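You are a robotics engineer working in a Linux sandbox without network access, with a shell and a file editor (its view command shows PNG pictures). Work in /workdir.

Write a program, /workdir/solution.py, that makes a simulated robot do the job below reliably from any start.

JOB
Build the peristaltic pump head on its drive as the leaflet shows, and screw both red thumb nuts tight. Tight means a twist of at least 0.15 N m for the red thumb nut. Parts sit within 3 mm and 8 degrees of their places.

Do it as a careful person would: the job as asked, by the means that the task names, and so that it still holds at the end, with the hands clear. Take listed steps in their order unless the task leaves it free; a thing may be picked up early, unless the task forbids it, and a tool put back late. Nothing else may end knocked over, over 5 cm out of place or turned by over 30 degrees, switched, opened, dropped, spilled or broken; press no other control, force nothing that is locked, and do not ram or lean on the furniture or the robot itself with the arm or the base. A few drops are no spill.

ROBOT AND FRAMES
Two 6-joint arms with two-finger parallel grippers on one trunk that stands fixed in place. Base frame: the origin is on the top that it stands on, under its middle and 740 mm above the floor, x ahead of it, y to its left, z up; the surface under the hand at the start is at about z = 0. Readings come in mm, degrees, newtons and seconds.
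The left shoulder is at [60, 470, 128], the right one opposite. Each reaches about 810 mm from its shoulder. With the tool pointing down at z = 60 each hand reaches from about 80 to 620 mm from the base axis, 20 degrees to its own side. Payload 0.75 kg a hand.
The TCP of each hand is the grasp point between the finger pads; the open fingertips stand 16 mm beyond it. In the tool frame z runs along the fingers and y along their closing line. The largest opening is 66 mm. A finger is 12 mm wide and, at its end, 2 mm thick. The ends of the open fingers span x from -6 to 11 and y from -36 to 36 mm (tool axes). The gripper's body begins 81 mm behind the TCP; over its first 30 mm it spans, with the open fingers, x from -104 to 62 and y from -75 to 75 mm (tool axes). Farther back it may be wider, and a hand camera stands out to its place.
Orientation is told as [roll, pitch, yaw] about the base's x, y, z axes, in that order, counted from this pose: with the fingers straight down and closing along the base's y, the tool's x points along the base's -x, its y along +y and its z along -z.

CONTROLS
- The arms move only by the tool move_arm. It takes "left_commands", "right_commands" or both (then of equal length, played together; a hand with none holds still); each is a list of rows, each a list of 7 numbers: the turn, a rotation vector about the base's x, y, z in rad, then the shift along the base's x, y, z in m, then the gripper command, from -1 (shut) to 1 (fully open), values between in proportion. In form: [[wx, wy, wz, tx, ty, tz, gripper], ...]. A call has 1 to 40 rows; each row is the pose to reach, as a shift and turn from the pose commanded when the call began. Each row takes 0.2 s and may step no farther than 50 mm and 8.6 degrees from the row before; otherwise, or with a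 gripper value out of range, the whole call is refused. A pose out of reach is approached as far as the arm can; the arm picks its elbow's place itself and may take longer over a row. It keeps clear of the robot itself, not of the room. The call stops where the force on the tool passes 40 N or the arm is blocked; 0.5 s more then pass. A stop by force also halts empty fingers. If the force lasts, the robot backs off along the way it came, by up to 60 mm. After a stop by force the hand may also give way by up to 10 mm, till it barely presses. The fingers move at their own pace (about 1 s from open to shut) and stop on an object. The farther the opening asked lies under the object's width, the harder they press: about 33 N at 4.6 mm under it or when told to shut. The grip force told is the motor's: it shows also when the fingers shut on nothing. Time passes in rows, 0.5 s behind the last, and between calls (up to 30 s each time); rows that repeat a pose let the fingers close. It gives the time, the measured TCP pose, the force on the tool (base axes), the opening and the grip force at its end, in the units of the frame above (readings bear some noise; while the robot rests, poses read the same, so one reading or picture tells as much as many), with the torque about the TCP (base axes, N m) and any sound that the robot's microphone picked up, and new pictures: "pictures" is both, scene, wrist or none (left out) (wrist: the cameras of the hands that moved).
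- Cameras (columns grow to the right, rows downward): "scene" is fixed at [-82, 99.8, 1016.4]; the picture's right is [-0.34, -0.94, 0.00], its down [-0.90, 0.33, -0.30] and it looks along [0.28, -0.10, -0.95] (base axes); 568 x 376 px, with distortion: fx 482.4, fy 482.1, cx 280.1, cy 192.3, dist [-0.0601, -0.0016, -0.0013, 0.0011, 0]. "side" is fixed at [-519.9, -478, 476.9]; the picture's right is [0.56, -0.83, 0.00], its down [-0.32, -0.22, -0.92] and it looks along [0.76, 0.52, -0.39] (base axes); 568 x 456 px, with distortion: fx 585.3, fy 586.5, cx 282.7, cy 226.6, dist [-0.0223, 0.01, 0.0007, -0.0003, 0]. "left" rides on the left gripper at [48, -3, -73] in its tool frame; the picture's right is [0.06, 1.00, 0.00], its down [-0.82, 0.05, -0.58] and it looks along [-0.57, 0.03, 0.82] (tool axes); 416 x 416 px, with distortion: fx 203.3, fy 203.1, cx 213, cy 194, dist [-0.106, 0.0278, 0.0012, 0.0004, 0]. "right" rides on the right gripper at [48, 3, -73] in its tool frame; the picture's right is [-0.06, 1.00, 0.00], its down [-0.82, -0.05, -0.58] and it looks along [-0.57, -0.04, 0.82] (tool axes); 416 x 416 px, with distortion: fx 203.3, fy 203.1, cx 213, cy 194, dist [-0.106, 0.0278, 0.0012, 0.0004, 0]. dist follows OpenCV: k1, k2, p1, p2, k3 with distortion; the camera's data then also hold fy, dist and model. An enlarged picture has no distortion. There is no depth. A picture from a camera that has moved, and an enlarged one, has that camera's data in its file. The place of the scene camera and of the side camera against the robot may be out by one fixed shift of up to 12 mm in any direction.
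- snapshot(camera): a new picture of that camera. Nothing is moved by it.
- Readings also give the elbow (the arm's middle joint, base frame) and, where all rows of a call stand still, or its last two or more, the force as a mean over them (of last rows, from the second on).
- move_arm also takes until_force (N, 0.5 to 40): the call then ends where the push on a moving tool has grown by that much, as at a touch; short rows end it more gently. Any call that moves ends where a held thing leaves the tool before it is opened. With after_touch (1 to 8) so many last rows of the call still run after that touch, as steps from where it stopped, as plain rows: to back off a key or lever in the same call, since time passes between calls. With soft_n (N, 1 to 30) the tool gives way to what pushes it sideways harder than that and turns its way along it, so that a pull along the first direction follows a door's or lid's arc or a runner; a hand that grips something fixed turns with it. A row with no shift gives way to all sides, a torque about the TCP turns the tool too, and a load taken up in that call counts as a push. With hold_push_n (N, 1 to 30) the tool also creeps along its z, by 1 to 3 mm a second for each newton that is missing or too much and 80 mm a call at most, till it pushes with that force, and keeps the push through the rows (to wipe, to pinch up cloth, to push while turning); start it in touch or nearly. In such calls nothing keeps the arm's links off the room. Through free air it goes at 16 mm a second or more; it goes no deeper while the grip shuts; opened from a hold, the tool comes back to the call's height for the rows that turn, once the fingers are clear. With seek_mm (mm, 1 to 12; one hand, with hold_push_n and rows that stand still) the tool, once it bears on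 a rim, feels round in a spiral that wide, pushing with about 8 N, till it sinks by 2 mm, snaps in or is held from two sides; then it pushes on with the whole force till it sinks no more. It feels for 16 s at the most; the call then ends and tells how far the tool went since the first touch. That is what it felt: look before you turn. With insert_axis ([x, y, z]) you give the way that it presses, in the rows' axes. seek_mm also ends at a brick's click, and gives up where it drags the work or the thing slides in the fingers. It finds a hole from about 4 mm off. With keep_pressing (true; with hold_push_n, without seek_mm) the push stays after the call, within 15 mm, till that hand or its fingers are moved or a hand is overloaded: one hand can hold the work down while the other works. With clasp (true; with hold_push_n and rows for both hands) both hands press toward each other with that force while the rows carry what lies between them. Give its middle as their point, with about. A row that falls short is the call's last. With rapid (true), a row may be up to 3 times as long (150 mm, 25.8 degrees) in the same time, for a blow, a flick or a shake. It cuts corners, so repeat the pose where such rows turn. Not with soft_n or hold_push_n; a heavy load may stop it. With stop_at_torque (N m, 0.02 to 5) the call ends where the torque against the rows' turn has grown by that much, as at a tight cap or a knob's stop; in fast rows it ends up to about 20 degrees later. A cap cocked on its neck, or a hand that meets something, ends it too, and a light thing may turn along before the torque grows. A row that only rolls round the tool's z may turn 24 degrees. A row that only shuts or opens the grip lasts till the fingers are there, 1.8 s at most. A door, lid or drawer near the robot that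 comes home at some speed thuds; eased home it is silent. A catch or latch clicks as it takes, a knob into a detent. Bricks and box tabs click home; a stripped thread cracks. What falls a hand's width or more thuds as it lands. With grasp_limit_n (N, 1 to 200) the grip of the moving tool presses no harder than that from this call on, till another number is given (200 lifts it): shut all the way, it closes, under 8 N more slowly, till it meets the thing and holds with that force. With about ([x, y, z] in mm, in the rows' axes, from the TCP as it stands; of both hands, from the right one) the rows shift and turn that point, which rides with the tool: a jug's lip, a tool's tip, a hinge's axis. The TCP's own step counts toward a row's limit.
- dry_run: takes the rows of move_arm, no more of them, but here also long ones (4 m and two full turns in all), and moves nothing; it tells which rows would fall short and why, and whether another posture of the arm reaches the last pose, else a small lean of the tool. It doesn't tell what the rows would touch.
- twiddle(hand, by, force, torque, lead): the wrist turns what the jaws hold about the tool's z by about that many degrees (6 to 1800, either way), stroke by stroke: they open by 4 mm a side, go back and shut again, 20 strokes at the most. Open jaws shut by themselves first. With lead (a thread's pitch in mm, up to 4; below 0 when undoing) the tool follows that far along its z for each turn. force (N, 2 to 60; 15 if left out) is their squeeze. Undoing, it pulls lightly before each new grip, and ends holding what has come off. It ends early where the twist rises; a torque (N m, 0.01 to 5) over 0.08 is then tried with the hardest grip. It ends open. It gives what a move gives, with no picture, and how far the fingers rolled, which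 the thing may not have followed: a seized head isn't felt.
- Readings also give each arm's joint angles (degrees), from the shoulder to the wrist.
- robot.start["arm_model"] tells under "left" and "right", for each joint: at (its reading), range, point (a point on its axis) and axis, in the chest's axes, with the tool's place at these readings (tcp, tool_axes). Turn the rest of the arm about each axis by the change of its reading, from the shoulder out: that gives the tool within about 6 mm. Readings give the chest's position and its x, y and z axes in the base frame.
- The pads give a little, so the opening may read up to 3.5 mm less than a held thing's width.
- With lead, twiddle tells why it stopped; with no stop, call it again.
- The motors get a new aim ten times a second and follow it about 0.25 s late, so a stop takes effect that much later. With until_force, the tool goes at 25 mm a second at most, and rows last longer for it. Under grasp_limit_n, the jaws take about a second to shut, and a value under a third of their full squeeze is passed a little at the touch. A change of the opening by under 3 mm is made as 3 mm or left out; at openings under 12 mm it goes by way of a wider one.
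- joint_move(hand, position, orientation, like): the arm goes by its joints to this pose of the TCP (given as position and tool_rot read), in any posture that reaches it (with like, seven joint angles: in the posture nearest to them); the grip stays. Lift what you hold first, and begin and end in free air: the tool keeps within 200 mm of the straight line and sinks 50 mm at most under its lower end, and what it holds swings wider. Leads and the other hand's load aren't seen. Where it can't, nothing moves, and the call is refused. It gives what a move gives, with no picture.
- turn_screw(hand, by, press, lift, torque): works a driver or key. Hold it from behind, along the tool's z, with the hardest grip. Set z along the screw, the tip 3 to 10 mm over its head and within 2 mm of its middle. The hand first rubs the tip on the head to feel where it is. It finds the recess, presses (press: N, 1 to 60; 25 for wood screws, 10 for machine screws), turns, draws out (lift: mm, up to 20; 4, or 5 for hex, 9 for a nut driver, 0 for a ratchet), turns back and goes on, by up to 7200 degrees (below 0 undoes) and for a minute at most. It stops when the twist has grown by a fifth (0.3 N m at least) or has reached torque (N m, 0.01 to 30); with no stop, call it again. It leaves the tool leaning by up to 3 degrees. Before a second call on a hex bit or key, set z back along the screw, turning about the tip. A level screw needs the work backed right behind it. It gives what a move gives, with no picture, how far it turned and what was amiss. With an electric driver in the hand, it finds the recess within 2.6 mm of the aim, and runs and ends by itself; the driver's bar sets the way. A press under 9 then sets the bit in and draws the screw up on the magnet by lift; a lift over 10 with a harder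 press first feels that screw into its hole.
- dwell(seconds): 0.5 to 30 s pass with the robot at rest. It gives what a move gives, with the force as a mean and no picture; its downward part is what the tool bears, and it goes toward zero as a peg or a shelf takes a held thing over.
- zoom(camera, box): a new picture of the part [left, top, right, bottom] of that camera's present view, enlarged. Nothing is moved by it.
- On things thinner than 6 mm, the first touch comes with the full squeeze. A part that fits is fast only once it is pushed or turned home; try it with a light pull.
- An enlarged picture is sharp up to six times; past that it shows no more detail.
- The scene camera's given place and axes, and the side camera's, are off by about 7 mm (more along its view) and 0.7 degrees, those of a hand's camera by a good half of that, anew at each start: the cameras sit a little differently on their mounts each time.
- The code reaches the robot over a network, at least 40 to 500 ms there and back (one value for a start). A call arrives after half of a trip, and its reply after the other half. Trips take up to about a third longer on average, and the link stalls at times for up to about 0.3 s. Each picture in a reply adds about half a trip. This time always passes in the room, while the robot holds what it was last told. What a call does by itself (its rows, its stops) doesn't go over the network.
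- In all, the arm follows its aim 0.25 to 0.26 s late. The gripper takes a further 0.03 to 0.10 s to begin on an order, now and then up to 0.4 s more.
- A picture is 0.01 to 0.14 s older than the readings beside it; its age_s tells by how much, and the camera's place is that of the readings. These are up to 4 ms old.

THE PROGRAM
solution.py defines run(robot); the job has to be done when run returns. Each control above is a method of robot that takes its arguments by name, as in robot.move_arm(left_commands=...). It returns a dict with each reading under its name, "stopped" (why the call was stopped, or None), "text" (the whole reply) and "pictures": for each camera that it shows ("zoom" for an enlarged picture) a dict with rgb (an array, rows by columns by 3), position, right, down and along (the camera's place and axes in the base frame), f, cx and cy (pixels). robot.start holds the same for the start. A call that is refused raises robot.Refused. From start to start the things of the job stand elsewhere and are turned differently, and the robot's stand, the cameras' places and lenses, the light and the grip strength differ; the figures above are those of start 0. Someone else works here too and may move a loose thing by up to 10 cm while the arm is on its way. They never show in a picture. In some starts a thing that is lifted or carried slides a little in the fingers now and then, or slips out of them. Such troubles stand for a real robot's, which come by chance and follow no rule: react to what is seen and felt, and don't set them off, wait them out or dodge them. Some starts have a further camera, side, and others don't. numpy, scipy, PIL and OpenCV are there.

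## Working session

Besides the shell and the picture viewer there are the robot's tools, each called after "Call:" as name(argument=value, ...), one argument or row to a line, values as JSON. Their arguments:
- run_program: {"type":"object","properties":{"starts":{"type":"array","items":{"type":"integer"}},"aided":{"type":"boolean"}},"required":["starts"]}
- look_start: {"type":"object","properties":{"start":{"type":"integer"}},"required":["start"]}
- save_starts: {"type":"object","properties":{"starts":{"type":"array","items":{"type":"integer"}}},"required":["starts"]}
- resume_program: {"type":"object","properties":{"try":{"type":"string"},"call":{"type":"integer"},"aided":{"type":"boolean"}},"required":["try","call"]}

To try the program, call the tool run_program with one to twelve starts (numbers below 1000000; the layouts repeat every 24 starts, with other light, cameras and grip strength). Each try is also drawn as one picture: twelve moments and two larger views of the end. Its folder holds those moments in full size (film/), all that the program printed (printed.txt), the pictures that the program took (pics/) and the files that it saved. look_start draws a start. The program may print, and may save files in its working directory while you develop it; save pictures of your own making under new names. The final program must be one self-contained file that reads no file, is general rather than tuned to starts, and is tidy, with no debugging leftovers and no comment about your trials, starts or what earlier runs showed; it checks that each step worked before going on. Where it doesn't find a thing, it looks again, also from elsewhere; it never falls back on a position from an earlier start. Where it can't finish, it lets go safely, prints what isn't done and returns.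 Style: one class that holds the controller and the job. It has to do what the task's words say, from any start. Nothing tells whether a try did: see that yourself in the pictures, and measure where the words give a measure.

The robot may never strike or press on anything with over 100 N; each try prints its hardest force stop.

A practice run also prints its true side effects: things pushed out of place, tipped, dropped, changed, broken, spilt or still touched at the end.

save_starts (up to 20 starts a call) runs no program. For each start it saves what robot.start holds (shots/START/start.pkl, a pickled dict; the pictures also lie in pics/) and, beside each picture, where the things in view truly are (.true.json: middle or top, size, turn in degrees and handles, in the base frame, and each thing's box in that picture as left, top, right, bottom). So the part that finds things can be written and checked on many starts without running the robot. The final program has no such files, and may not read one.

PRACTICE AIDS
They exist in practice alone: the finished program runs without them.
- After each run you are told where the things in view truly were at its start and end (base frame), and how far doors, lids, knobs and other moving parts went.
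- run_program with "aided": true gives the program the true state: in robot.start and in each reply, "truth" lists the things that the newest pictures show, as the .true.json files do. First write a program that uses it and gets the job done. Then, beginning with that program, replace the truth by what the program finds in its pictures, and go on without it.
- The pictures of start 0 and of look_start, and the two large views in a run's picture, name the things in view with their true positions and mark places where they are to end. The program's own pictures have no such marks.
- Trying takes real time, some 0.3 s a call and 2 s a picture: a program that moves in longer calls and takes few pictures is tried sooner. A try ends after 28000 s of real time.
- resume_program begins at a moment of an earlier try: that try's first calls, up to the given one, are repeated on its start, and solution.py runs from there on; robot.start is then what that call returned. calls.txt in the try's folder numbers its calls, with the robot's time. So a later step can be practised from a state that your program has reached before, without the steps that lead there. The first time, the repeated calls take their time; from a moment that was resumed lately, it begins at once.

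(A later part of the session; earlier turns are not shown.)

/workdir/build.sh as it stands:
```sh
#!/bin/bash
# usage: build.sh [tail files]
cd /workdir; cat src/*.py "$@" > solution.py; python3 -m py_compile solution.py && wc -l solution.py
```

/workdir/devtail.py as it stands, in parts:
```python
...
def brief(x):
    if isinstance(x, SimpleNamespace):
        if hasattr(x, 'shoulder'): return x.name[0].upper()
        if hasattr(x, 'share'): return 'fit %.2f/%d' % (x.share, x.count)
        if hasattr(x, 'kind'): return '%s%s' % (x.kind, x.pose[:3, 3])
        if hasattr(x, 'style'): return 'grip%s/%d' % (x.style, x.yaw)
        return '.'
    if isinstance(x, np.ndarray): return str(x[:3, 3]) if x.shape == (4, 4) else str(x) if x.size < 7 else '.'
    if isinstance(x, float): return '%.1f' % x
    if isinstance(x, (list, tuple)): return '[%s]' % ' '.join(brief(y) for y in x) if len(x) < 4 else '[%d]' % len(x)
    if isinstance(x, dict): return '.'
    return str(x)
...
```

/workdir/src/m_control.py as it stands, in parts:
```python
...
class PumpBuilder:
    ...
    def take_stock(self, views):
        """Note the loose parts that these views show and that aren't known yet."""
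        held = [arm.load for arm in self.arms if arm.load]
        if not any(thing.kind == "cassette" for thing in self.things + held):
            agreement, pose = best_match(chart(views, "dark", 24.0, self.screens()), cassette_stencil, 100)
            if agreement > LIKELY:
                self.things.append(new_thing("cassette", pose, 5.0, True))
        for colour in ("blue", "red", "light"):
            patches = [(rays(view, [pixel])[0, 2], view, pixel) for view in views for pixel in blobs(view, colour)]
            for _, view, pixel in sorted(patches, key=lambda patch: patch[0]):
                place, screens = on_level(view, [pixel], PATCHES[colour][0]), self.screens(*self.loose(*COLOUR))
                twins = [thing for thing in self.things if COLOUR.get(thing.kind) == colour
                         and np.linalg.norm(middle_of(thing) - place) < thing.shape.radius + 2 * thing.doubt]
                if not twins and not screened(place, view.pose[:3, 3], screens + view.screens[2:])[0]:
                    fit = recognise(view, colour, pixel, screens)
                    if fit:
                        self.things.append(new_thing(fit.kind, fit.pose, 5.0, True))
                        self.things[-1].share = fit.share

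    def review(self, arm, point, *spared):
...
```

```bash
cd /workdir && cat src/a_vision.py
```

```text
# ---------------------------------------------------------------- frames and cameras

def frame(rot=None, pos=(0.0, 0.0, 0.0)):
    """A 4 x 4 pose from a rotation matrix and a position."""
    pose = np.eye(4)
    if rot is not None:
        pose[:3, :3] = rot
    pose[:3, 3] = pos
    return pose


def turn(vector):
    return cv2.Rodrigues(np.array(vector, float))[0]


def turn_of(rot):
    return Rotation.from_matrix(rot).as_rotvec()


def about_z(degrees):
    return turn([0.0, 0.0, np.radians(degrees)])


def inverse(pose):
    return frame(pose[:3, :3].T, -pose[:3, :3].T @ pose[:3, 3])


def carry(pose, points):
    return np.asarray(points, float) @ pose[:3, :3].T + pose[:3, 3]


def yaw_of(pose):
    return np.degrees(np.arctan2(pose[1, 0] - pose[0, 1], pose[0, 0] + pose[1, 1]))


def tilt_of(pose):
    return np.degrees(np.arccos(np.clip(pose[2, 2], -1.0, 1.0)))


def wrap(angle, period=360.0):
    return (angle + period / 2) % period - period / 2


def unit(vector):
    vector = np.asarray(vector, float)
    return vector / (np.linalg.norm(vector, axis=-1, keepdims=True) + 1e-12)


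def cross(a, b):
    return np.array([a[1] * b[2] - a[2] * b[1], a[2] * b[0] - a[0] * b[2], a[0] * b[1] - a[1] * b[0]])


def swing_between(start, end):
    """The shortest turn from one direction to another."""
    axis = cross(start, end)
    return unit(axis) * np.arctan2(np.linalg.norm(axis), np.dot(start, end))


def gap(start, end):
    """The shift and the turn from one pose to another."""
    return np.concatenate([end[:3, 3] - start[:3, 3], turn_of(end[:3, :3] @ start[:3, :3].T)])


def view_of(picture):
    """A picture with its lens data and its camera's pose (columns: right, down, along)."""
    axes = np.column_stack([picture["right"], picture["down"], picture["along"]])
    left, _, right = np.linalg.svd(axes)
    dist = picture.get("dist")
    return SimpleNamespace(
        rgb=np.asarray(picture["rgb"], np.float32), pose=frame(left @ right, picture["position"]),
        focal=np.array([picture["f"], picture.get("fy") or picture["f"]], float),
        centre=np.array([picture["cx"], picture["cy"]], float),
        dist=np.zeros(5) if dist is None else np.asarray(dist, float), screens=[], masks=None)


def project(view, points):
    """Pixels of points; those behind or far beside the camera land far outside the picture."""
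    local = (np.asarray(points, float) - view.pose[:3, 3]) @ view.pose[:3, :3]
    depth = np.maximum(local[..., 2], 1e-3)
    x, y = np.clip(local[..., 0] / depth, -3, 3), np.clip(local[..., 1] / depth, -3, 3)
    k1, k2, p1, p2, k3 = view.dist
    r2 = np.minimum(x * x + y * y, 2.5)
    radial = 1 + r2 * (k1 + r2 * (k2 + r2 * k3))
    bent = np.stack([x * radial + 2 * p1 * x * y + p2 * (r2 + 2 * x * x),
                     y * radial + p1 * (r2 + 2 * y * y) + 2 * p2 * x * y], axis=-1)
    return bent * view.focal + view.centre


def rays(view, pixels):
    """Unit directions of the sight lines through pixels."""
    matrix = np.array([[view.focal[0], 0, view.centre[0]], [0, view.focal[1], view.centre[1]], [0, 0, 1]])
    flat = cv2.undistortPoints(np.asarray(pixels, float).reshape(-1, 1, 2), matrix, view.dist).reshape(-1, 2)
    return unit(np.column_stack([flat, np.ones(len(flat))]) @ view.pose[:3, :3].T)


def on_level(view, pixels, height):
    """Where the sight lines through pixels meet a level plane."""
    ways = rays(view, pixels)
    return view.pose[:3, 3] + ways * ((height - view.pose[2, 3]) / np.minimum(ways[:, 2], -1e-3))[:, None]


def in_picture(view, pixels, margin=0.0):
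    rows, columns = view.rgb.shape[:2]
    return ((pixels[..., 0] > margin) & (pixels[..., 0] < columns - 1 - margin)
            & (pixels[..., 1] > margin) & (pixels[..., 1] < rows - 1 - margin))


def sampled(image, pixels, border=cv2.BORDER_CONSTANT):
    """An image's values at a table of pixels."""
    return cv2.remap(image, pixels.astype(np.float32), None, cv2.INTER_LINEAR, borderMode=border)


# ---------------------------------------------------------------- shapes
# A shape is a set of edge samples, each with the normals of the two faces that meet there,
# plus the round walls whose outline depends on the viewpoint, and solids that hide things.
# An edge's tint is the colour direction in which the part stands out from its surroundings.
# Wide searches use a rough shape without the fine detail, where there is one.

ANY, BLUE, RED, BRASS, DARK, LIGHT, GREY = range(7)
TINTS = np.array([[0, 0, 0], [0, -1, 1], [1, -1, 0], [1, 0, -1], [-0.3, -0.5, -0.2], [1, 0, 0], [2, -2, 0]], float)


def new_shape():
    return SimpleNamespace(edges=[], walls=[], solids=[], hollows=[], rough=None)


def solid(kind, z0, z1, bottom, top=None):
    """A box (x0, x1, y0, y1), a cone (x, y, radius) or a half ring (inner, outer), which may taper."""
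    return kind, z0, z1, np.array(bottom, float), None if top is None else np.subtract(top, bottom)


def add_edge(shape, points, along, normal_a, normal_b, tint, crease):
    count = len(points)
    columns = [np.broadcast_to(np.asarray(v, float), (count, 3)) for v in (points, along, normal_a, normal_b)]
    shape.edges.append(np.column_stack(columns + [np.full(count, tint), np.full(count, float(crease))]))


def add_ring(shape, centre, before, corner, after, tint, crease=False, span=(0.0, 360.0)):
    """The circular edge at one corner (r, z) of a turned profile that has its material on the left."""
    count = int((24 if corner[0] < 6 else 56 if corner[0] < 15 else 112) * (span[1] - span[0]) / 360)
    angle = np.radians(span[0] + (np.arange(count) + 0.5) * (span[1] - span[0]) / count)
    out = np.column_stack([np.cos(angle), np.sin(angle), np.zeros(count)])
    normals = []
    for start, end in ((before, corner), (corner, after)):
        step = unit(np.subtract(end, start))
        normals.append(out * step[1] - UP * step[0])
    add_edge(shape, out * corner[0] + [centre[0], centre[1], corner[1]], np.cross(UP, out), *normals, tint, crease)


def add_line(shape, start, end, normal_a, normal_b, tint, crease=False, pitch=2.0):
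    start, end = np.asarray(start, float), np.asarray(end, float)
    count = int(max(4, round(np.linalg.norm(end - start) / pitch)))
    share = ((np.arange(count) + 0.5) / count)[:, None]
    add_edge(shape, start + share * (end - start), unit(end - start), normal_a, normal_b, tint, crease)


def add_turned(shape, centre, profile, tint, creases=(), bare=()):
    """An upright turned solid; its profile (r, z) runs from the bottom outward, up and back inward."""
    for i in range(1, len(profile) - 1):
        if i not in bare:
            add_ring(shape, centre, *profile[i - 1:i + 2], tint, i in creases)
    for (r0, z0), (r1, z1) in zip(profile, profile[1:]):
        if z1 > z0:
            shape.solids.append(solid("cone", z0, z1, (*centre, r0), None if r0 == r1 else (*centre, r1)))
            if r0 == r1 and z1 - z0 > 3:
                shape.walls.append((centre[0], centre[1], r0, z0, z1, tint))


def add_pin(shape, centre, radius, foot, top, chamfer):
    profile = [(0, foot), (radius, foot), (radius, top - chamfer), (radius - chamfer, top), (0, top)]
    add_turned(shape, centre, profile, ANY, creases=(2, 3), bare=(1,))


def add_bore(shape, centre, radius, sink, top, tint=ANY):
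    """The mouth of a countersunk hole."""
    profile = [(radius + 2 * sink, top), (radius + sink, top), (radius, top - sink), (radius, top - 2 * sink)]
    add_ring(shape, centre, *profile[1:], tint, True)
    shape.hollows.append(solid("cone", top - sink, top + 1e-3, (*centre, radius), (*centre, radius + sink)))


def distance(solids, points):
    """About how far points lie outside the solids; negative inside."""
    x, y, z = points[..., 0], points[..., 1], points[..., 2]
    least = np.full(x.shape, np.inf)
    for kind, z0, z1, size, taper in solids:
        if taper is not None:
            share = np.clip((z - z0) / (z1 - z0), 0, 1)
            size = [start + share * change if change else start for start, change in zip(size, taper)]
        if kind == "box":
            aside = np.maximum(np.maximum(size[0] - x, x - size[1]), np.maximum(size[2] - y, y - size[3]))
        elif kind == "cone":
            aside = np.hypot(x - size[0], y - size[1]) - size[2]
        else:
            radius = np.hypot(x, y)
            aside = np.maximum(np.maximum(size[0] - radius, radius - size[1]), -y)
        least = np.minimum(least, np.maximum(aside, np.maximum(z0 - z, z - z1)))
    return least


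def skin(solids, pitch):
    """Points on the solids' sides, about pitch apart."""
    def spaced(start, end, length):
        return np.linspace(start, end, int(np.ceil(length / pitch)) + 1)

    points = []
    for kind, z0, z1, bottom, taper in solids:
        for z in spaced(z0, z1, z1 - z0):
            size = bottom if taper is None else bottom + taper * (z - z0) / (z1 - z0)
            if kind == "box":
                xs, ys = spaced(*size[:2], size[1] - size[0]), spaced(*size[2:], size[3] - size[2])
                points += [(x, y, z) for x in xs for y in ys if z in (z0, z1) or x in size[:2] or y in size[2:]]
            elif kind == "cone":
                points += [(size[0] + size[2] * np.cos(a), size[1] + size[2] * np.sin(a), z)
                           for a in spaced(0, 2 * np.pi, 2 * np.pi * size[2] + pitch)[1:]]
            else:
                points += [(r * np.cos(a), r * np.sin(a), z) for r in size for a in spaced(0, np.pi, np.pi * r)]
    return np.array(points)


def finished(shape, pitch=6.0):
    """The shape with its skin and the ball that holds it."""
    shape.skin = skin(shape.solids, pitch)
    shape.middle = (shape.skin.min(0) + shape.skin.max(0)) / 2
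    shape.radius = np.linalg.norm(shape.skin - shape.middle, axis=1).max()
    return shape


def body(*solids, pitch=20.0):
    shape = new_shape()
    shape.solids += solids
    return finished(shape, pitch)


def outline(shape, eye):
    """Edge samples for an eye in the shape's frame: place, direction, outward normal, tint, and which count."""
    table = np.vstack(shape.edges)
    points, along, normal_a, normal_b = (table[:, i:i + 3] for i in (0, 3, 6, 9))
    sight = unit(eye - points)
    front_a, front_b = (normal_a * sight).sum(1), (normal_b * sight).sum(1)
    contour = front_a * front_b < 0
    counts = contour | ((table[:, 13] > 0) & (front_a > 0) & (front_b > 0))
    parts = [(points, along, normal_a + normal_b, np.where(contour, table[:, 12], ANY), counts)]
    for x, y, radius, z0, z1, tint in shape.walls:
        toward = eye[:2] - (x, y)
        spread = np.arccos(min(1.0, radius / (np.linalg.norm(toward) + 1e-9)))
        for angle in np.arctan2(toward[1], toward[0]) + np.array([spread, -spread]):
            out = np.array([np.cos(angle), np.sin(angle), 0.0])
            heights = np.linspace(z0, z1, 12)[1:-1]
            each = np.ones((10, 1))
            parts.append((out * radius + [x, y, 0] + heights[:, None] * UP, each * UP, each * out,
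                          np.full(10, tint), np.full(10, spread > 0.5)))
    points, along, out, tint, counts = (np.concatenate(column) for column in zip(*parts))
    return points, along, out, tint.astype(int), counts


SIGHT_STEPS = np.concatenate([np.arange(0.7, 8, 1.2), np.arange(9, 30, 2.0), np.arange(30, 90, 4.0)])


def self_hidden(shape, points, eye):
    if not shape.solids:
        return np.zeros(len(points), bool)
    path = points[:, None] + unit(eye - points)[:, None] * SIGHT_STEPS[SIGHT_STEPS < 2 * shape.radius, None]
    return ((distance(shape.solids, path) < -0.03) & (distance(shape.hollows, path) > 0.03)).any(1)


def screened(points, eye, screens):
    """Which points are hidden from an eye by screens, (shape, pose, margin) each."""
    blocked = np.zeros(len(points), bool)
    ways, lengths = unit(eye - points), np.linalg.norm(eye - points, axis=1)
    for shape, pose, margin in screens:
        toward, radius = carry(pose, shape.middle) - points, shape.radius + margin
        along = (toward * ways).sum(1)
        near = ~blocked & (along > -radius) & (np.linalg.norm(toward - along[:, None] * ways, axis=1) < radius)
        if near.any():
            steps = np.clip(along[near, None] + np.arange(-radius, radius, 2.0), 0, lengths[near, None])
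            path = points[near, None] + ways[near, None] * steps[..., None]
            blocked[near] = (distance(shape.solids, carry(inverse(pose), path)) < margin).any(1)
    return blocked


# ---------------------------------------------------------------- fitting shapes to pictures

def find_edges(view, pixels, normals, tints, reach):
    """Distance along each normal to the likeliest edge within reach, and that edge's strength."""
    steps = np.arange(-reach - 3, reach + 4, dtype=float)
    sideways = np.column_stack([-normals[:, 1], normals[:, 0]])
    lines = pixels[:, None] + steps[:, None] * normals[:, None]
    profile = sum(sampled(view.rgb, lines + shift * sideways[:, None], cv2.BORDER_REPLICATE)
                  for shift in (-1.2, 0.0, 1.2)) / 3
    slopes = []
    for values in (np.log(profile + 14.0), profile):
        rise = -gaussian_filter1d(values, 0.9, axis=1, order=1, mode="nearest")
        tinted = np.einsum("nmc,nc->nm", rise, TINTS[tints])
        slopes.append(np.where((tints == ANY)[:, None], np.sqrt((rise ** 2).mean(2)), np.maximum(tinted, 0)))
    relative, plain = slopes
    peak = np.zeros(relative.shape, bool)
    peak[:, 3:-3] = (relative[:, 3:-3] >= relative[:, 2:-4]) & (relative[:, 3:-3] > relative[:, 4:-2])
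    best = np.argmax(peak * np.sqrt(relative) * np.exp(-0.5 * (steps / (reach + 0.5)) ** 2), axis=1)
    each = np.arange(len(best))
    window = np.clip(best[:, None] + np.arange(-2, 3), 0, len(steps) - 1)
    mass = plain[each[:, None], window]
    mass = np.maximum(mass - 0.4 * mass.max(1, keepdims=True), 0) + 1e-9
    return (mass * steps[window]).sum(1) / mass.sum(1), relative[each, best] * peak[each, best]


def match_edges(shape, pose, view, reach, screens=()):
    """Pair the shape's visible edge samples with edges in a picture, within reach (mm)."""
    eye = carry(inverse(pose), view.pose[:3, 3])
    points, along, out, tints, counts = outline(shape, eye)
    index = np.flatnonzero(counts & in_picture(view, project(view, carry(pose, points)), 5))
    index = index[~screened(carry(pose, points[index]), view.pose[:3, 3], [*screens, *view.screens])]
    index = index[~self_hidden(shape, points[index], eye)]
    if len(index) < 3:
        return None
    points, along, out, tints = points[index], along[index], out[index], tints[index]
    pixels = project(view, carry(pose, points))
    tangent = unit(project(view, carry(pose, points + 0.1 * along)) - pixels)
    normals = np.column_stack([tangent[:, 1], -tangent[:, 0]])
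    normals *= np.where(((project(view, carry(pose, points + 0.1 * out)) - pixels) * normals).sum(1) < 0, -1, 1)[:, None]
    scale = view.focal[0] / np.median(np.linalg.norm(points - eye, axis=1))
    reach = int(np.clip(round(reach * scale), 2, 60))
    offsets, strength = find_edges(view, pixels, normals, tints, reach)
    return SimpleNamespace(view=view, points=points, normals=normals, reach=reach, slack=max(1.0, 0.3 * scale),
                           spots=pixels + offsets[:, None] * normals, weight=np.clip((strength - 0.008) / 0.03, 0, 1))


def misses(match, pose):
    return ((project(match.view, carry(pose, match.points)) - match.spots) * match.normals).sum(1)


def nudged(pose, step):
    return frame(turn(step[3:]) @ pose[:3, :3], pose[:3, 3] + step[:3])


def fit_shape(shape, guess, view, reaches, spread, screens=()):
    """Fit a shape's pose to a picture, narrowing the search through reaches (mm).

    spread tells how well the guess is known: mm along, then degrees about, the three axes.
    The result's share is the part of the visible outline that lies on an edge in the picture.
    """
    pose = guess.copy()
    prior = 1 / np.concatenate([spread[:3], np.radians(spread[3:])])
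    probes = np.diag([0.01] * 3 + [1e-4] * 3)
    for reach in reaches:
        match = match_edges(shape.rough if shape.rough and reach > 2.5 else shape, pose, view, reach, screens)
        if match is None:
            return SimpleNamespace(pose=guess, share=0.0, count=0, error=np.array(spread, float), match=None)
        miss = misses(match, pose)
        slope = np.column_stack([(misses(match, nudged(pose, probe)) - miss) / probe.sum() for probe in probes])
        for narrowing in (0.6, 0.4, 0.25, 0.2):
            width = max(0.6, narrowing * match.reach)
            weight = match.weight / (1 + (miss / (1.5 * width)) ** 2) ** 2 / (2.5 * width) ** 2
            firmness = np.diag(prior ** 2) + slope.T @ (slope * weight[:, None])
            pose = nudged(pose, np.linalg.solve(firmness, -prior ** 2 * gap(guess, pose) - slope.T @ (weight * miss)))
            miss = misses(match, pose)
    good = (np.abs(miss) < match.slack) & (match.weight > 0.25)
    error = np.sqrt(np.diag(np.linalg.inv(firmness))) * np.array([1, 1, 1] + [180 / np.pi] * 3)
    return SimpleNamespace(pose=pose, share=good.mean(), count=int(good.sum()), error=error, match=match)
```

Call:
run_program(
  starts=[1,6],
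)

```text
start 1: the program ran to its end; ended at 49 s after 23 calls; force stops 0; side effects: none; picture: runs/013_start1/film.png
truly, at the start (base frame, mm): pump drive middle [247.0, -5.0, 58.0], turned 26.0 degrees; rotor middle [215.0, -365.0, 16.0], turned -124.0 degrees; rotor plate middle [202.0, -268.0, 22.0], turned -90.0 degrees; roller middle [90.0, -323.0, 10.0], turned 140.0 degrees; roller middle [283.0, -145.0, 10.0], turned -154.0 degrees; roller middle [116.0, -174.0, 10.0], turned -144.0 degrees; roller middle [94.0, 42.0, 10.0], turned 89.0 degrees; tube cassette middle [259.0, 295.0, 13.0], turned 41.0 degrees; red thumb nut middle [181.0, 175.0, 7.0], turned 104.0 degrees; red thumb nut middle [28.0, 210.0, 7.0], turned -43.0 degrees; pump head leaflet middle [505.0, 72.0, 133.0], turned -90.0 degrees; rotor rest middle [201.0, -224.0, 9.0], turned -90.0 degrees
truly, at the end (base frame, mm): pump drive middle [247.0, -5.0, 58.0], turned 26.0 degrees; rotor middle [215.0, -365.0, 16.0], turned -124.0 degrees; rotor plate middle [202.0, -268.0, 22.0], turned -90.0 degrees; roller middle [90.0, -323.0, 10.0], turned 140.0 degrees; roller middle [283.0, -145.0, 10.0], turned -154.0 degrees; roller middle [116.0, -174.0, 10.0], turned -144.0 degrees; roller middle [94.0, 42.0, 10.0], turned 89.0 degrees; tube cassette middle [259.0, 295.0, 13.0], turned 41.0 degrees; red thumb nut middle [181.0, 175.0, 7.0], turned 104.0 degrees; red thumb nut middle [28.0, 210.0, 7.0], turned -43.0 degrees; pump head leaflet middle [505.0, 72.0, 133.0], turned -90.0 degrees; rotor rest middle [201.0, -224.0, 9.0], turned -90.0 degrees
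'fit %.2f/%d' % (x.share, x.count)
                                                             ^^^^^^^
AttributeError: 'types.SimpleNamespace' object has no attribute 'count'. Did you mean: 'doubt'?

start 6: the program ran to its end; ended at 95 s after 40 calls; force stops 0; side effects: none; picture: runs/013_start6/film.png
truly, at the start (base frame, mm): pump drive middle [267.0, 118.0, 58.0], turned -4.0 degrees; rotor middle [15.0, -217.0, 16.0], turned -6.0 degrees; rotor plate middle [163.0, -254.0, 22.0], turned -93.0 degrees; roller middle [119.0, -15.0, 10.0], turned -84.0 degrees; roller middle [112.0, 145.0, 10.0], turned 178.0 degrees; roller middle [239.0, -95.0, 10.0], turned -169.0 degrees; roller middle [284.0, -31.0, 10.0], turned 40.0 degrees; tube cassette middle [133.0, 308.0, 13.0], turned 73.0 degrees; red thumb nut middle [20.0, 308.0, 7.0], turned -103.0 degrees; red thumb nut middle [53.0, 166.0, 7.0], turned -110.0 degrees; pump head leaflet middle [464.0, 8.0, 133.0], turned -90.0 degrees; rotor rest middle [165.0, -210.0, 9.0], turned -93.0 degrees
truly, at the end (base frame, mm): pump drive middle [267.0, 118.0, 58.0], turned -4.0 degrees; rotor middle [15.0, -217.0, 16.0], turned -6.0 degrees; rotor plate middle [163.0, -254.0, 22.0], turned -93.0 degrees; roller middle [119.0, -15.0, 10.0], turned -84.0 degrees; roller middle [112.0, 145.0, 10.0], turned 178.0 degrees; roller middle [239.0, -95.0, 10.0], turned -169.0 degrees; roller middle [284.0, -31.0, 10.0], turned 40.0 degrees; tube cassette middle [133.0, 308.0, 13.0], turned 73.0 degrees; red thumb nut middle [20.0, 308.0, 7.0], turned -103.0 degrees; red thumb nut middle [53.0, 166.0, 7.0], turned -110.0 degrees; rotor rest middle [165.0, -210.0, 9.0], turned -93.0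 degrees; pump head leaflet middle [464.0, 8.0, 133.0], turned -90.0 degrees
'fit %.2f/%d' % (x.share, x.count)
                                                             ^^^^^^^
AttributeError: 'types.SimpleNamespace' object has no attribute 'count'. Did you mean: 'doubt'?
```

```bash
cd /workdir && python3 - <<'E'
s=open('src/m_control.py').read()
s=s.replace("""                        self.things[-1].share = fit.share
""","")
open('src/m_control.py','w').write(s)
s=open('devtail.py').read()
s=s.replace("if hasattr(x, 'share'): return","if hasattr(x, 'count'): return")
open('devtail.py','w').write(s)
E
./build.sh devtail.py; cut -c1-200 runs/013_start1/trace.txt | head -90
```

```text
1676 solution.py
  0 >build
  0  >survey
  0   >park R
  0    >travel R [ 200. -360.  300.] 66.0
  1     mv 7 went [-147.1 -125.3   60.9] off [ 0.   0.8  2.9  0.6  0.6 -0.3] F [2.5 2.5 2.7] w 66.0 
  1   >park L
  1    >travel L [200. 360. 300.] 66.0
  2     mv 9 went [-138.6  253.7   66.4] off [-1.   1.6  6.6 -0.8  0.9 -0.2] F [ 2.7 -3.9  3.5] w 66.0 
  2   >go_over R [130 -280.0] 300 90.0
  2    >travel R [ 130. -280.  300.] 66.0
  3     mv 7 went [-69.2  79.4  -1.7] off [ 0.4 -0.2  1.   0.1 -0.2  0.1] F [-0.8 -3.6 -3.1] w 66.0 
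  3   >place_camera R
  4    fit fingers 0.99/91 at [-1.9 -1.9 -4.2] yaw -0.3 tilt 0.5 d [ 0.1  0.1 -1.2  0.3  0.5 -0.3] err [0.07 0.09 0.2  0.22 0.29 0.18] 0.0s
  4   <place_camera True
  5   >go_over R [170 -70.0] 300 90.0
  5    >travel R [170. -70. 300.] 66.0
  6     mv 6 went [ 39.9 211.9  -9. ] off [ 0.3  1.7 -8.  -0.8  0.5  0.3] F [-1.2 -8.  -5.1] w 66.0 
  7   >sight_drive R .
  7    fit drive* 0.66/469 at [252.  -16.9  -0.8] yaw 25.2 tilt 0.4 d [ 1.8  4.4 -0.8  0.   0.4 25.2] err [0.4  0.53 0.7  0.37 0.3  0.22] 0.8s
  8    fit drive 0.71/502 at [252.1 -16.3  -1.3] yaw 25.2 tilt 0.1 d [ 0.1  0.6 -0.6  0.1 -0.5 -0. ] err [0.13 0.17 0.23 0.11 0.1  0.07] 0.1s
  8   <sight_drive .
  8   cal [251.3 -17.2] 25.2 [-0. -0. -0.  0. -0. -0.]
  8   >go_over R [245.4  -4.5  60.4] 215 10.0
  8    >travel R [245.4  -4.5 215. ] 66.0
  9     mv 12 went [ 75.9  64.8 -81.8] off [ 0.4  0.1 -3.4 -1.7 -1.1  0.1] F [ -3.7 -10.3  -4.1] w 66.0 
 10   fit drive 0.70/479 at [251.  -17.5  -0.7] yaw 25.2 tilt 0.3 d [-0.3 -0.3 -0.7 -0.  -0.3 -0. ] err [0.15 0.14 0.16 0.12 0.13 0.07] 0.1s
 10   cal [249.4 -18. ] 25.2 [ 0.   0.   0.1 -0.   0.1  0. ] [-0.  -0.  -0.1 -0.  -0.1 -0. ]
 10   >go_over R [243.5  -5.3  60.4] 190 150.0
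 10    >travel R [243.5  -5.3 190. ] 66.0
 11     mv 21 went [ -1.8  -1.9 -15.2] off [-0.5 -1.6  7.  -1.6  1.8 -0.3] F [2.5 7.5 2.3] w 66.0 
 12   fit drive 0.79/526 at [250.  -16.6  -0.1] yaw 25.1 tilt 0.3 d [ 0.5  1.4 -0.1  0.3  0.1 -0.1] err [0.14 0.13 0.15 0.1  0.11 0.07] 0.1s
 12   cal [250.6 -18.2] 25.4 [-0.1 -0.2  0.2 -0.1  0.1  0. ] [-0.2 -0.5 -0.1 -0.1 -0.2 -0. ] [ 0.3  0.9 -0.1  0.2  0.  -0. ]
 12   >go_over L [130 280.0] 300 -90.0
 12    >travel L [130. 280. 300.] 66.0
 12     >park R
 12      >travel R [ 200. -360.  300.] 66.0
 13       mv 16 went [ -43.4 -353.2  107.3] off [ 0.2 -0.5  4.3 -1.5 -0.1 -0.1] F [4.2 2.8 2.9] w 66.0 
 14     mv 7 went [-65.2 -84.8  -6.4] off [ 2.3 -2.3 -0.2  0.1 -0.1  0.1] F [-0.4  3.2 -2.5] w 66.0 
 14   >place_camera L
 15    fit fingers 0.99/86 at [ 3.7 -3.2 -2.3] yaw 0.4 tilt 0.4 d [ 0.7 -0.2 -1.3  0.3  0.3  0.4] err [0.07 0.1  0.2  0.24 0.33 0.17] 0.0s
 15   <place_camera True
 16   >go_over L [170 70.0] 300 -90.0
 16    >travel L [170.  70. 300.] 66.0
 17     mv 6 went [  37.7 -209.    -5.8] off [-0.  -1.3 -6.   0.5  0.4  0.2] F [-1.7  9.4 -6.1] w 66.0 
 18   >sight_drive L .
 18    fit drive* 0.60/335 at [265.1 -32.5  10.4] yaw 27.3 tilt 3.3 d [ 2.5  0.6 10.4 -1.7 -2.8 27.3] err [0.66 0.57 0.8  0.41 0.57 0.32] 0.8s
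 19    fit drive 0.84/471 at [266.  -34.4   7.7] yaw 27.0 tilt 3.0 d [ 0.9 -1.9 -2.6 -0.3  0.4 -0.3] err [0.17 0.18 0.25 0.1  0.13 0.08] 0.1s
 19   <sight_drive .
 19   cal [248.3 -20.5] 25.7 [-0.2 -0.6 -0.  -0.1 -0.2 -0. ] [ 0.3  0.9 -0.1  0.2  0.  -0. ] [-0.  -0.   0.   0.1 -0.   0. ]
 19   >go_over L [242.2  -7.8  60.4] 215 -10.0
 19    >travel L [241.1   2.5 215. ] 66.0
 20     mv 13 went [ 72.9 -74.8 -81.8] off [-0.5 -0.  -3.9  1.7 -0.9 -0.2] F [-2.4  7.2 -2.5] w 66.0 
 21   fit drive 0.68/456 at [246.8 -20.8  -1.1] yaw 25.7 tilt 0.5 d [-1.5 -0.3 -1.1 -0.4 -0.3 -0. ] err [0.15 0.14 0.17 0.12 0.13 0.08] 0.1s
 21   cal [248.6 -18.8] 25.5 [ 0.3  0.9 -0.1  0.2  0.  -0. ] [ 0.1 -0.1  0.2  0.3  0.2  0. ] [-0.1  0.1 -0.1 -0.2 -0.1 -0. ]
 21   >go_over L [242.6  -6.1  60.4] 190 -150.0
 21    >travel L [242.6  -6.1 190. ] 66.0
 22     mv 21 went [  0.9  -6.4 -14.1] off [1.5 3.5 8.  1.3 1.6 0.3] F [ 1.3 -3.2  2.8] w 66.0 
 23   fit drive 0.70/480 at [249.5 -18.5  -0.2] yaw 25.5 tilt 0.3 d [ 0.9  0.2 -0.2 -0.2 -0.3 -0. ] err [0.13 0.13 0.16 0.11 0.11 0.07] 0.1s
 23   cal [248.5 -18.4] 25.5 [0.  0.1 0.2 0.4 0.2 0. ] [-0.5 -0.1 -0.  -0.1 -0.   0. ] [ 0.5  0.  -0.1 -0.1 -0.2 -0. ]
 23   >map_table [4]
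 23    fit mast 1.00/57 at [-0.4 -2.1 -0. ] yaw -0.0 tilt 0.0 d [-0.4 -2.1 -0.   0.  -0.  -0. ] err [0.74 1.51 1.49 0.3  0.3  3.  ] 0.0s
 23    fit mast 0.82/64 at [-2.2 -2.4  0.6] yaw -0.0 tilt 0.0 d [-1.7 -0.3  0.6  0.  -0.  -0. ] err [0.82 0.54 1.44 0.3  0.3  3.  ] 0.0s
 23    fit mast 0.91/80 at [-4.3  3.4  0.8] yaw -0.0 tilt 0.0 d [-2.2  5.8  0.2  0.  -0.  -0. ] err [0.75 1.33 1.44 0.3  0.3  3.  ] 0.0s
 23    fit mast 0.96/74 at [-2.4  1.6  1.2] yaw -0.0 tilt 0.1 d [ 2.  -1.8  0.4 -0.  -0.  -0. ] err [0.79 0.57 1.44 0.3  0.3  3.  ] 0.0s
 23    >take_stock [4]
 23     fit rotor* 0.89/476 at [ 211.4 -366.3   -2.4] yaw -34.1 tilt 0.4 d [  3.9  -0.2  -2.4   0.   -0.4 -34.1] err [0.46 0.28 1.67 0.56 0.64 0.59] 0.3s
 23     fit plate* 0.81/239 at [ 211.5 -366.3   -4.1] yaw -33.7 tilt 1.2 d [  4.   -0.2 -16.1   0.1  -1.2 -33.7] err [0.56 0.32 2.18 1.4  1.38 1.2 ] 0.2s
 23     fit rotor* 0.66/352 at [ 198.7 -268.2   16. ] yaw -1.1 tilt 4.1 d [-0.8  0.4 16.   2.6 -3.1 -1.1] err [0.45 0.38 1.82 0.74 0.78 0.8 ] 0.3s
 23     fit plate* 0.99/293 at [ 198.6 -268.3   15.4] yaw 0.0 tilt 1.7 d [-1.   0.3  3.4  1.1 -1.3  0. ] err [0.53 0.45 2.19 1.38 1.37 1.01] 0.2s
 23     fit nut* 1.00/100 at [177.1 175.7  -5.4] yaw 0.0 tilt 0.9 d [-0.2  0.3 -5.4  0.9  0.   0. ] err [ 0.4   0.71  3.65  1.46  1.43 10.  ] 0.1s
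 23     fit nut* 1.00/100 at [ 20.2 208.3  -3.3] yaw 0.0 tilt 0.1 d [-2.  -1.6 -3.3 -0.1  0.   0. ] err [ 1.21  1.29  3.69  1.48  1.47 10.  ] 0.0s
 23     fit roller* 0.93/114 at [  85.2 -323.4   -3.1] yaw 0.0 tilt 1.9 d [-0.4  0.  -3.1  0.5  1.8  0. ] err [0.57 0.42 3.74 1.28 1.31 9.94] 0.0s
 23     fit roller* 0.81/103 at [ 112.1 -174.6   -2.9] yaw 0.0 tilt 0.3 d [ 0.6  0.9 -2.9 -0.1  0.3  0. ] err [ 0.72  0.77  3.64  1.42  1.39 10.  ] 0.1s
 23     fit roller* 0.78/99 at [89.3 41.3  0. ] yaw -0.0 tilt 0.5 d [ 1.6  1.5  0.  -0.2  0.4 -0. ] err [ 1.07  1.02  3.74  1.45  1.45 10.  ] 0.1s
 23     fit roller* 0.89/113 at [ 280.9 -145.8   -3.8] yaw -0.0 tilt 1.1 d [ 0.8  0.1 -3.8  0.2 -1.  -0. ] err [1.31 0.56 3.64 1.38 1.4  9.99] 0.0s
 23     fit roller* 0.41/29 at [ -83.5 -386.     0.2] yaw -0.0 tilt 0.5 d [-1.4  0.1  0.2  0.4  0.2 -0. ] err [ 2.22  0.8   3.71  1.46  1.48 10.  ] 0.0s
 23     fit roller* 0.90/61 at [ -75.7 -393.5    7.2] yaw 1.7 tilt 82.5 d [   7.5  -16.6   -0.4 -154.8  -41.2  -38.7] err [2.27 0.75 3.73 6.97 9.   4.48] 0.3s
 23  CHECKPOINT 23
 23  >fit_part rotor
 23   >fetch rotor [[248.5 -18.4  69.2]]
 23    >find rotor
 23 Traceback (most recent call last):
  File "solution.py", line 1672, in run
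    try: dev(B)
         ~~~^^^
  File "solution.py", line 1677, in dev
    def dev(B): B.build()
                ~~~~~~~^^
  File "solution.py", line 1620, in g
    try: r = f(self, *a, **k)
```

Call:
run_program(
  starts=[1,6],
)

```text
start 1: the program ran to its end; ended at 481 s after 311 calls; force stops 0; side effects: pp nut0 is still touched; picture: runs/014_start1/film.png
truly, at the start (base frame, mm): pump drive middle [247.0, -5.0, 58.0], turned 26.0 degrees; rotor middle [215.0, -365.0, 16.0], turned -124.0 degrees; rotor plate middle [202.0, -268.0, 22.0], turned -90.0 degrees; roller middle [90.0, -323.0, 10.0], turned 140.0 degrees; roller middle [283.0, -145.0, 10.0], turned -154.0 degrees; roller middle [116.0, -174.0, 10.0], turned -144.0 degrees; roller middle [94.0, 42.0, 10.0], turned 89.0 degrees; tube cassette middle [259.0, 295.0, 13.0], turned 41.0 degrees; red thumb nut middle [181.0, 175.0, 7.0], turned 104.0 degrees; red thumb nut middle [28.0, 210.0, 7.0], turned -43.0 degrees; pump head leaflet middle [505.0, 72.0, 133.0], turned -90.0 degrees; rotor rest middle [201.0, -224.0, 9.0], turned -90.0 degrees
truly, at the end (base frame, mm): pump drive middle [247.0, -5.0, 58.0], turned 26.0 degrees; rotor middle [253.0, -18.0, 85.0], turned 115.0 degrees; rotor plate middle [253.0, -17.0, 99.0], turned -155.0 degrees; roller middle [261.0, -36.0, 85.0], turned 7.0 degrees; roller middle [234.0, -26.0, 85.0], turned -144.0 degrees; roller middle [244.0, 2.0, 85.0], turned -50.0 degrees; roller middle [271.0, -9.0, 85.0], turned 52.0 degrees; tube cassette middle [247.0, -5.0, 79.0], turned 26.0 degrees; red thumb nut middle [225.0, 40.0, 113.0], turned 71.0 degrees; red thumb nut middle [28.0, 210.0, 7.0], turned -43.0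 degrees; pump head leaflet middle [505.0, 72.0, 133.0], turned -90.0 degrees; rotor rest middle [201.0, -223.0, 9.0], turned -90.0 degrees
the cassette has slipped out of the hand
^^^^^^^^^^
  File "solution.py", line 1619, in g
    try: r = f(self, *a, **k)
             ~^^^^^^^^^^^^^^^
  File "solution.py", line 1547, in screw_on
    raise LookupError("nut")
LookupError: nut

start 6: the program ran to its end; ended at 567 s after 332 calls; force stops 0; side effects: pp cassette is still touched; picture: runs/014_start6/film.png
truly, at the start (base frame, mm): pump drive middle [267.0, 118.0, 58.0], turned -4.0 degrees; rotor middle [15.0, -217.0, 16.0], turned -6.0 degrees; rotor plate middle [163.0, -254.0, 22.0], turned -93.0 degrees; roller middle [119.0, -15.0, 10.0], turned -84.0 degrees; roller middle [112.0, 145.0, 10.0], turned 178.0 degrees; roller middle [239.0, -95.0, 10.0], turned -169.0 degrees; roller middle [284.0, -31.0, 10.0], turned 40.0 degrees; tube cassette middle [133.0, 308.0, 13.0], turned 73.0 degrees; red thumb nut middle [20.0, 308.0, 7.0], turned -103.0 degrees; red thumb nut middle [53.0, 166.0, 7.0], turned -110.0 degrees; pump head leaflet middle [464.0, 8.0, 133.0], turned -90.0 degrees; rotor rest middle [165.0, -210.0, 9.0], turned -93.0 degrees
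truly, at the end (base frame, mm): pump drive middle [267.0, 118.0, 58.0], turned -4.0 degrees; rotor middle [266.0, 104.0, 85.0], turned -5.0 degrees; rotor plate middle [266.0, 105.0, 99.0], turned 85.0 degrees; roller middle [287.0, 102.0, 85.0], turned 138.0 degrees; roller middle [246.0, 106.0, 85.0], turned -159.0 degrees; roller middle [268.0, 125.0, 85.0], turned -160.0 degrees; roller middle [265.0, 83.0, 85.0], turned -82.0 degrees; tube cassette middle [266.0, 117.0, 128.0], turned -4.0 degrees; red thumb nut middle [20.0, 308.0, 7.0], turned -103.0 degrees; red thumb nut middle [53.0, 166.0, 7.0], turned -110.0 degrees; pump head leaflet middle [464.0, 8.0, 133.0], turned -90.0 degrees; rotor rest middle [165.0, -210.0, 9.0], turned -93.0 degrees
the drive isn't where it was
the drive isn't where it was
the drive isn't where it was
the drive isn't where it was
the drive isn't where it was
the drive isn't where it was
the drive isn't where it was
the drive isn't where it was
the drive isn't where it was
the drive isn't where it was
the drive isn't where it was
the drive isn't where it was
the drive isn't where it was
the drive isn't where it was
the drive isn't where it was
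the drive isn't where it was
the drive isn't where it was
the drive isn't where it was
the drive isn't where it was
the drive isn't where it was
the drive isn't where it was
the drive isn't where it was
g
    try: r = f(self, *a, **k)
             ~^^^^^^^^^^^^^^^
  File "solution.py", line 1564, in fit_part
    raise LookupError("the %s doesn't go on" % kind)
LookupError: the cassette doesn't go on
```

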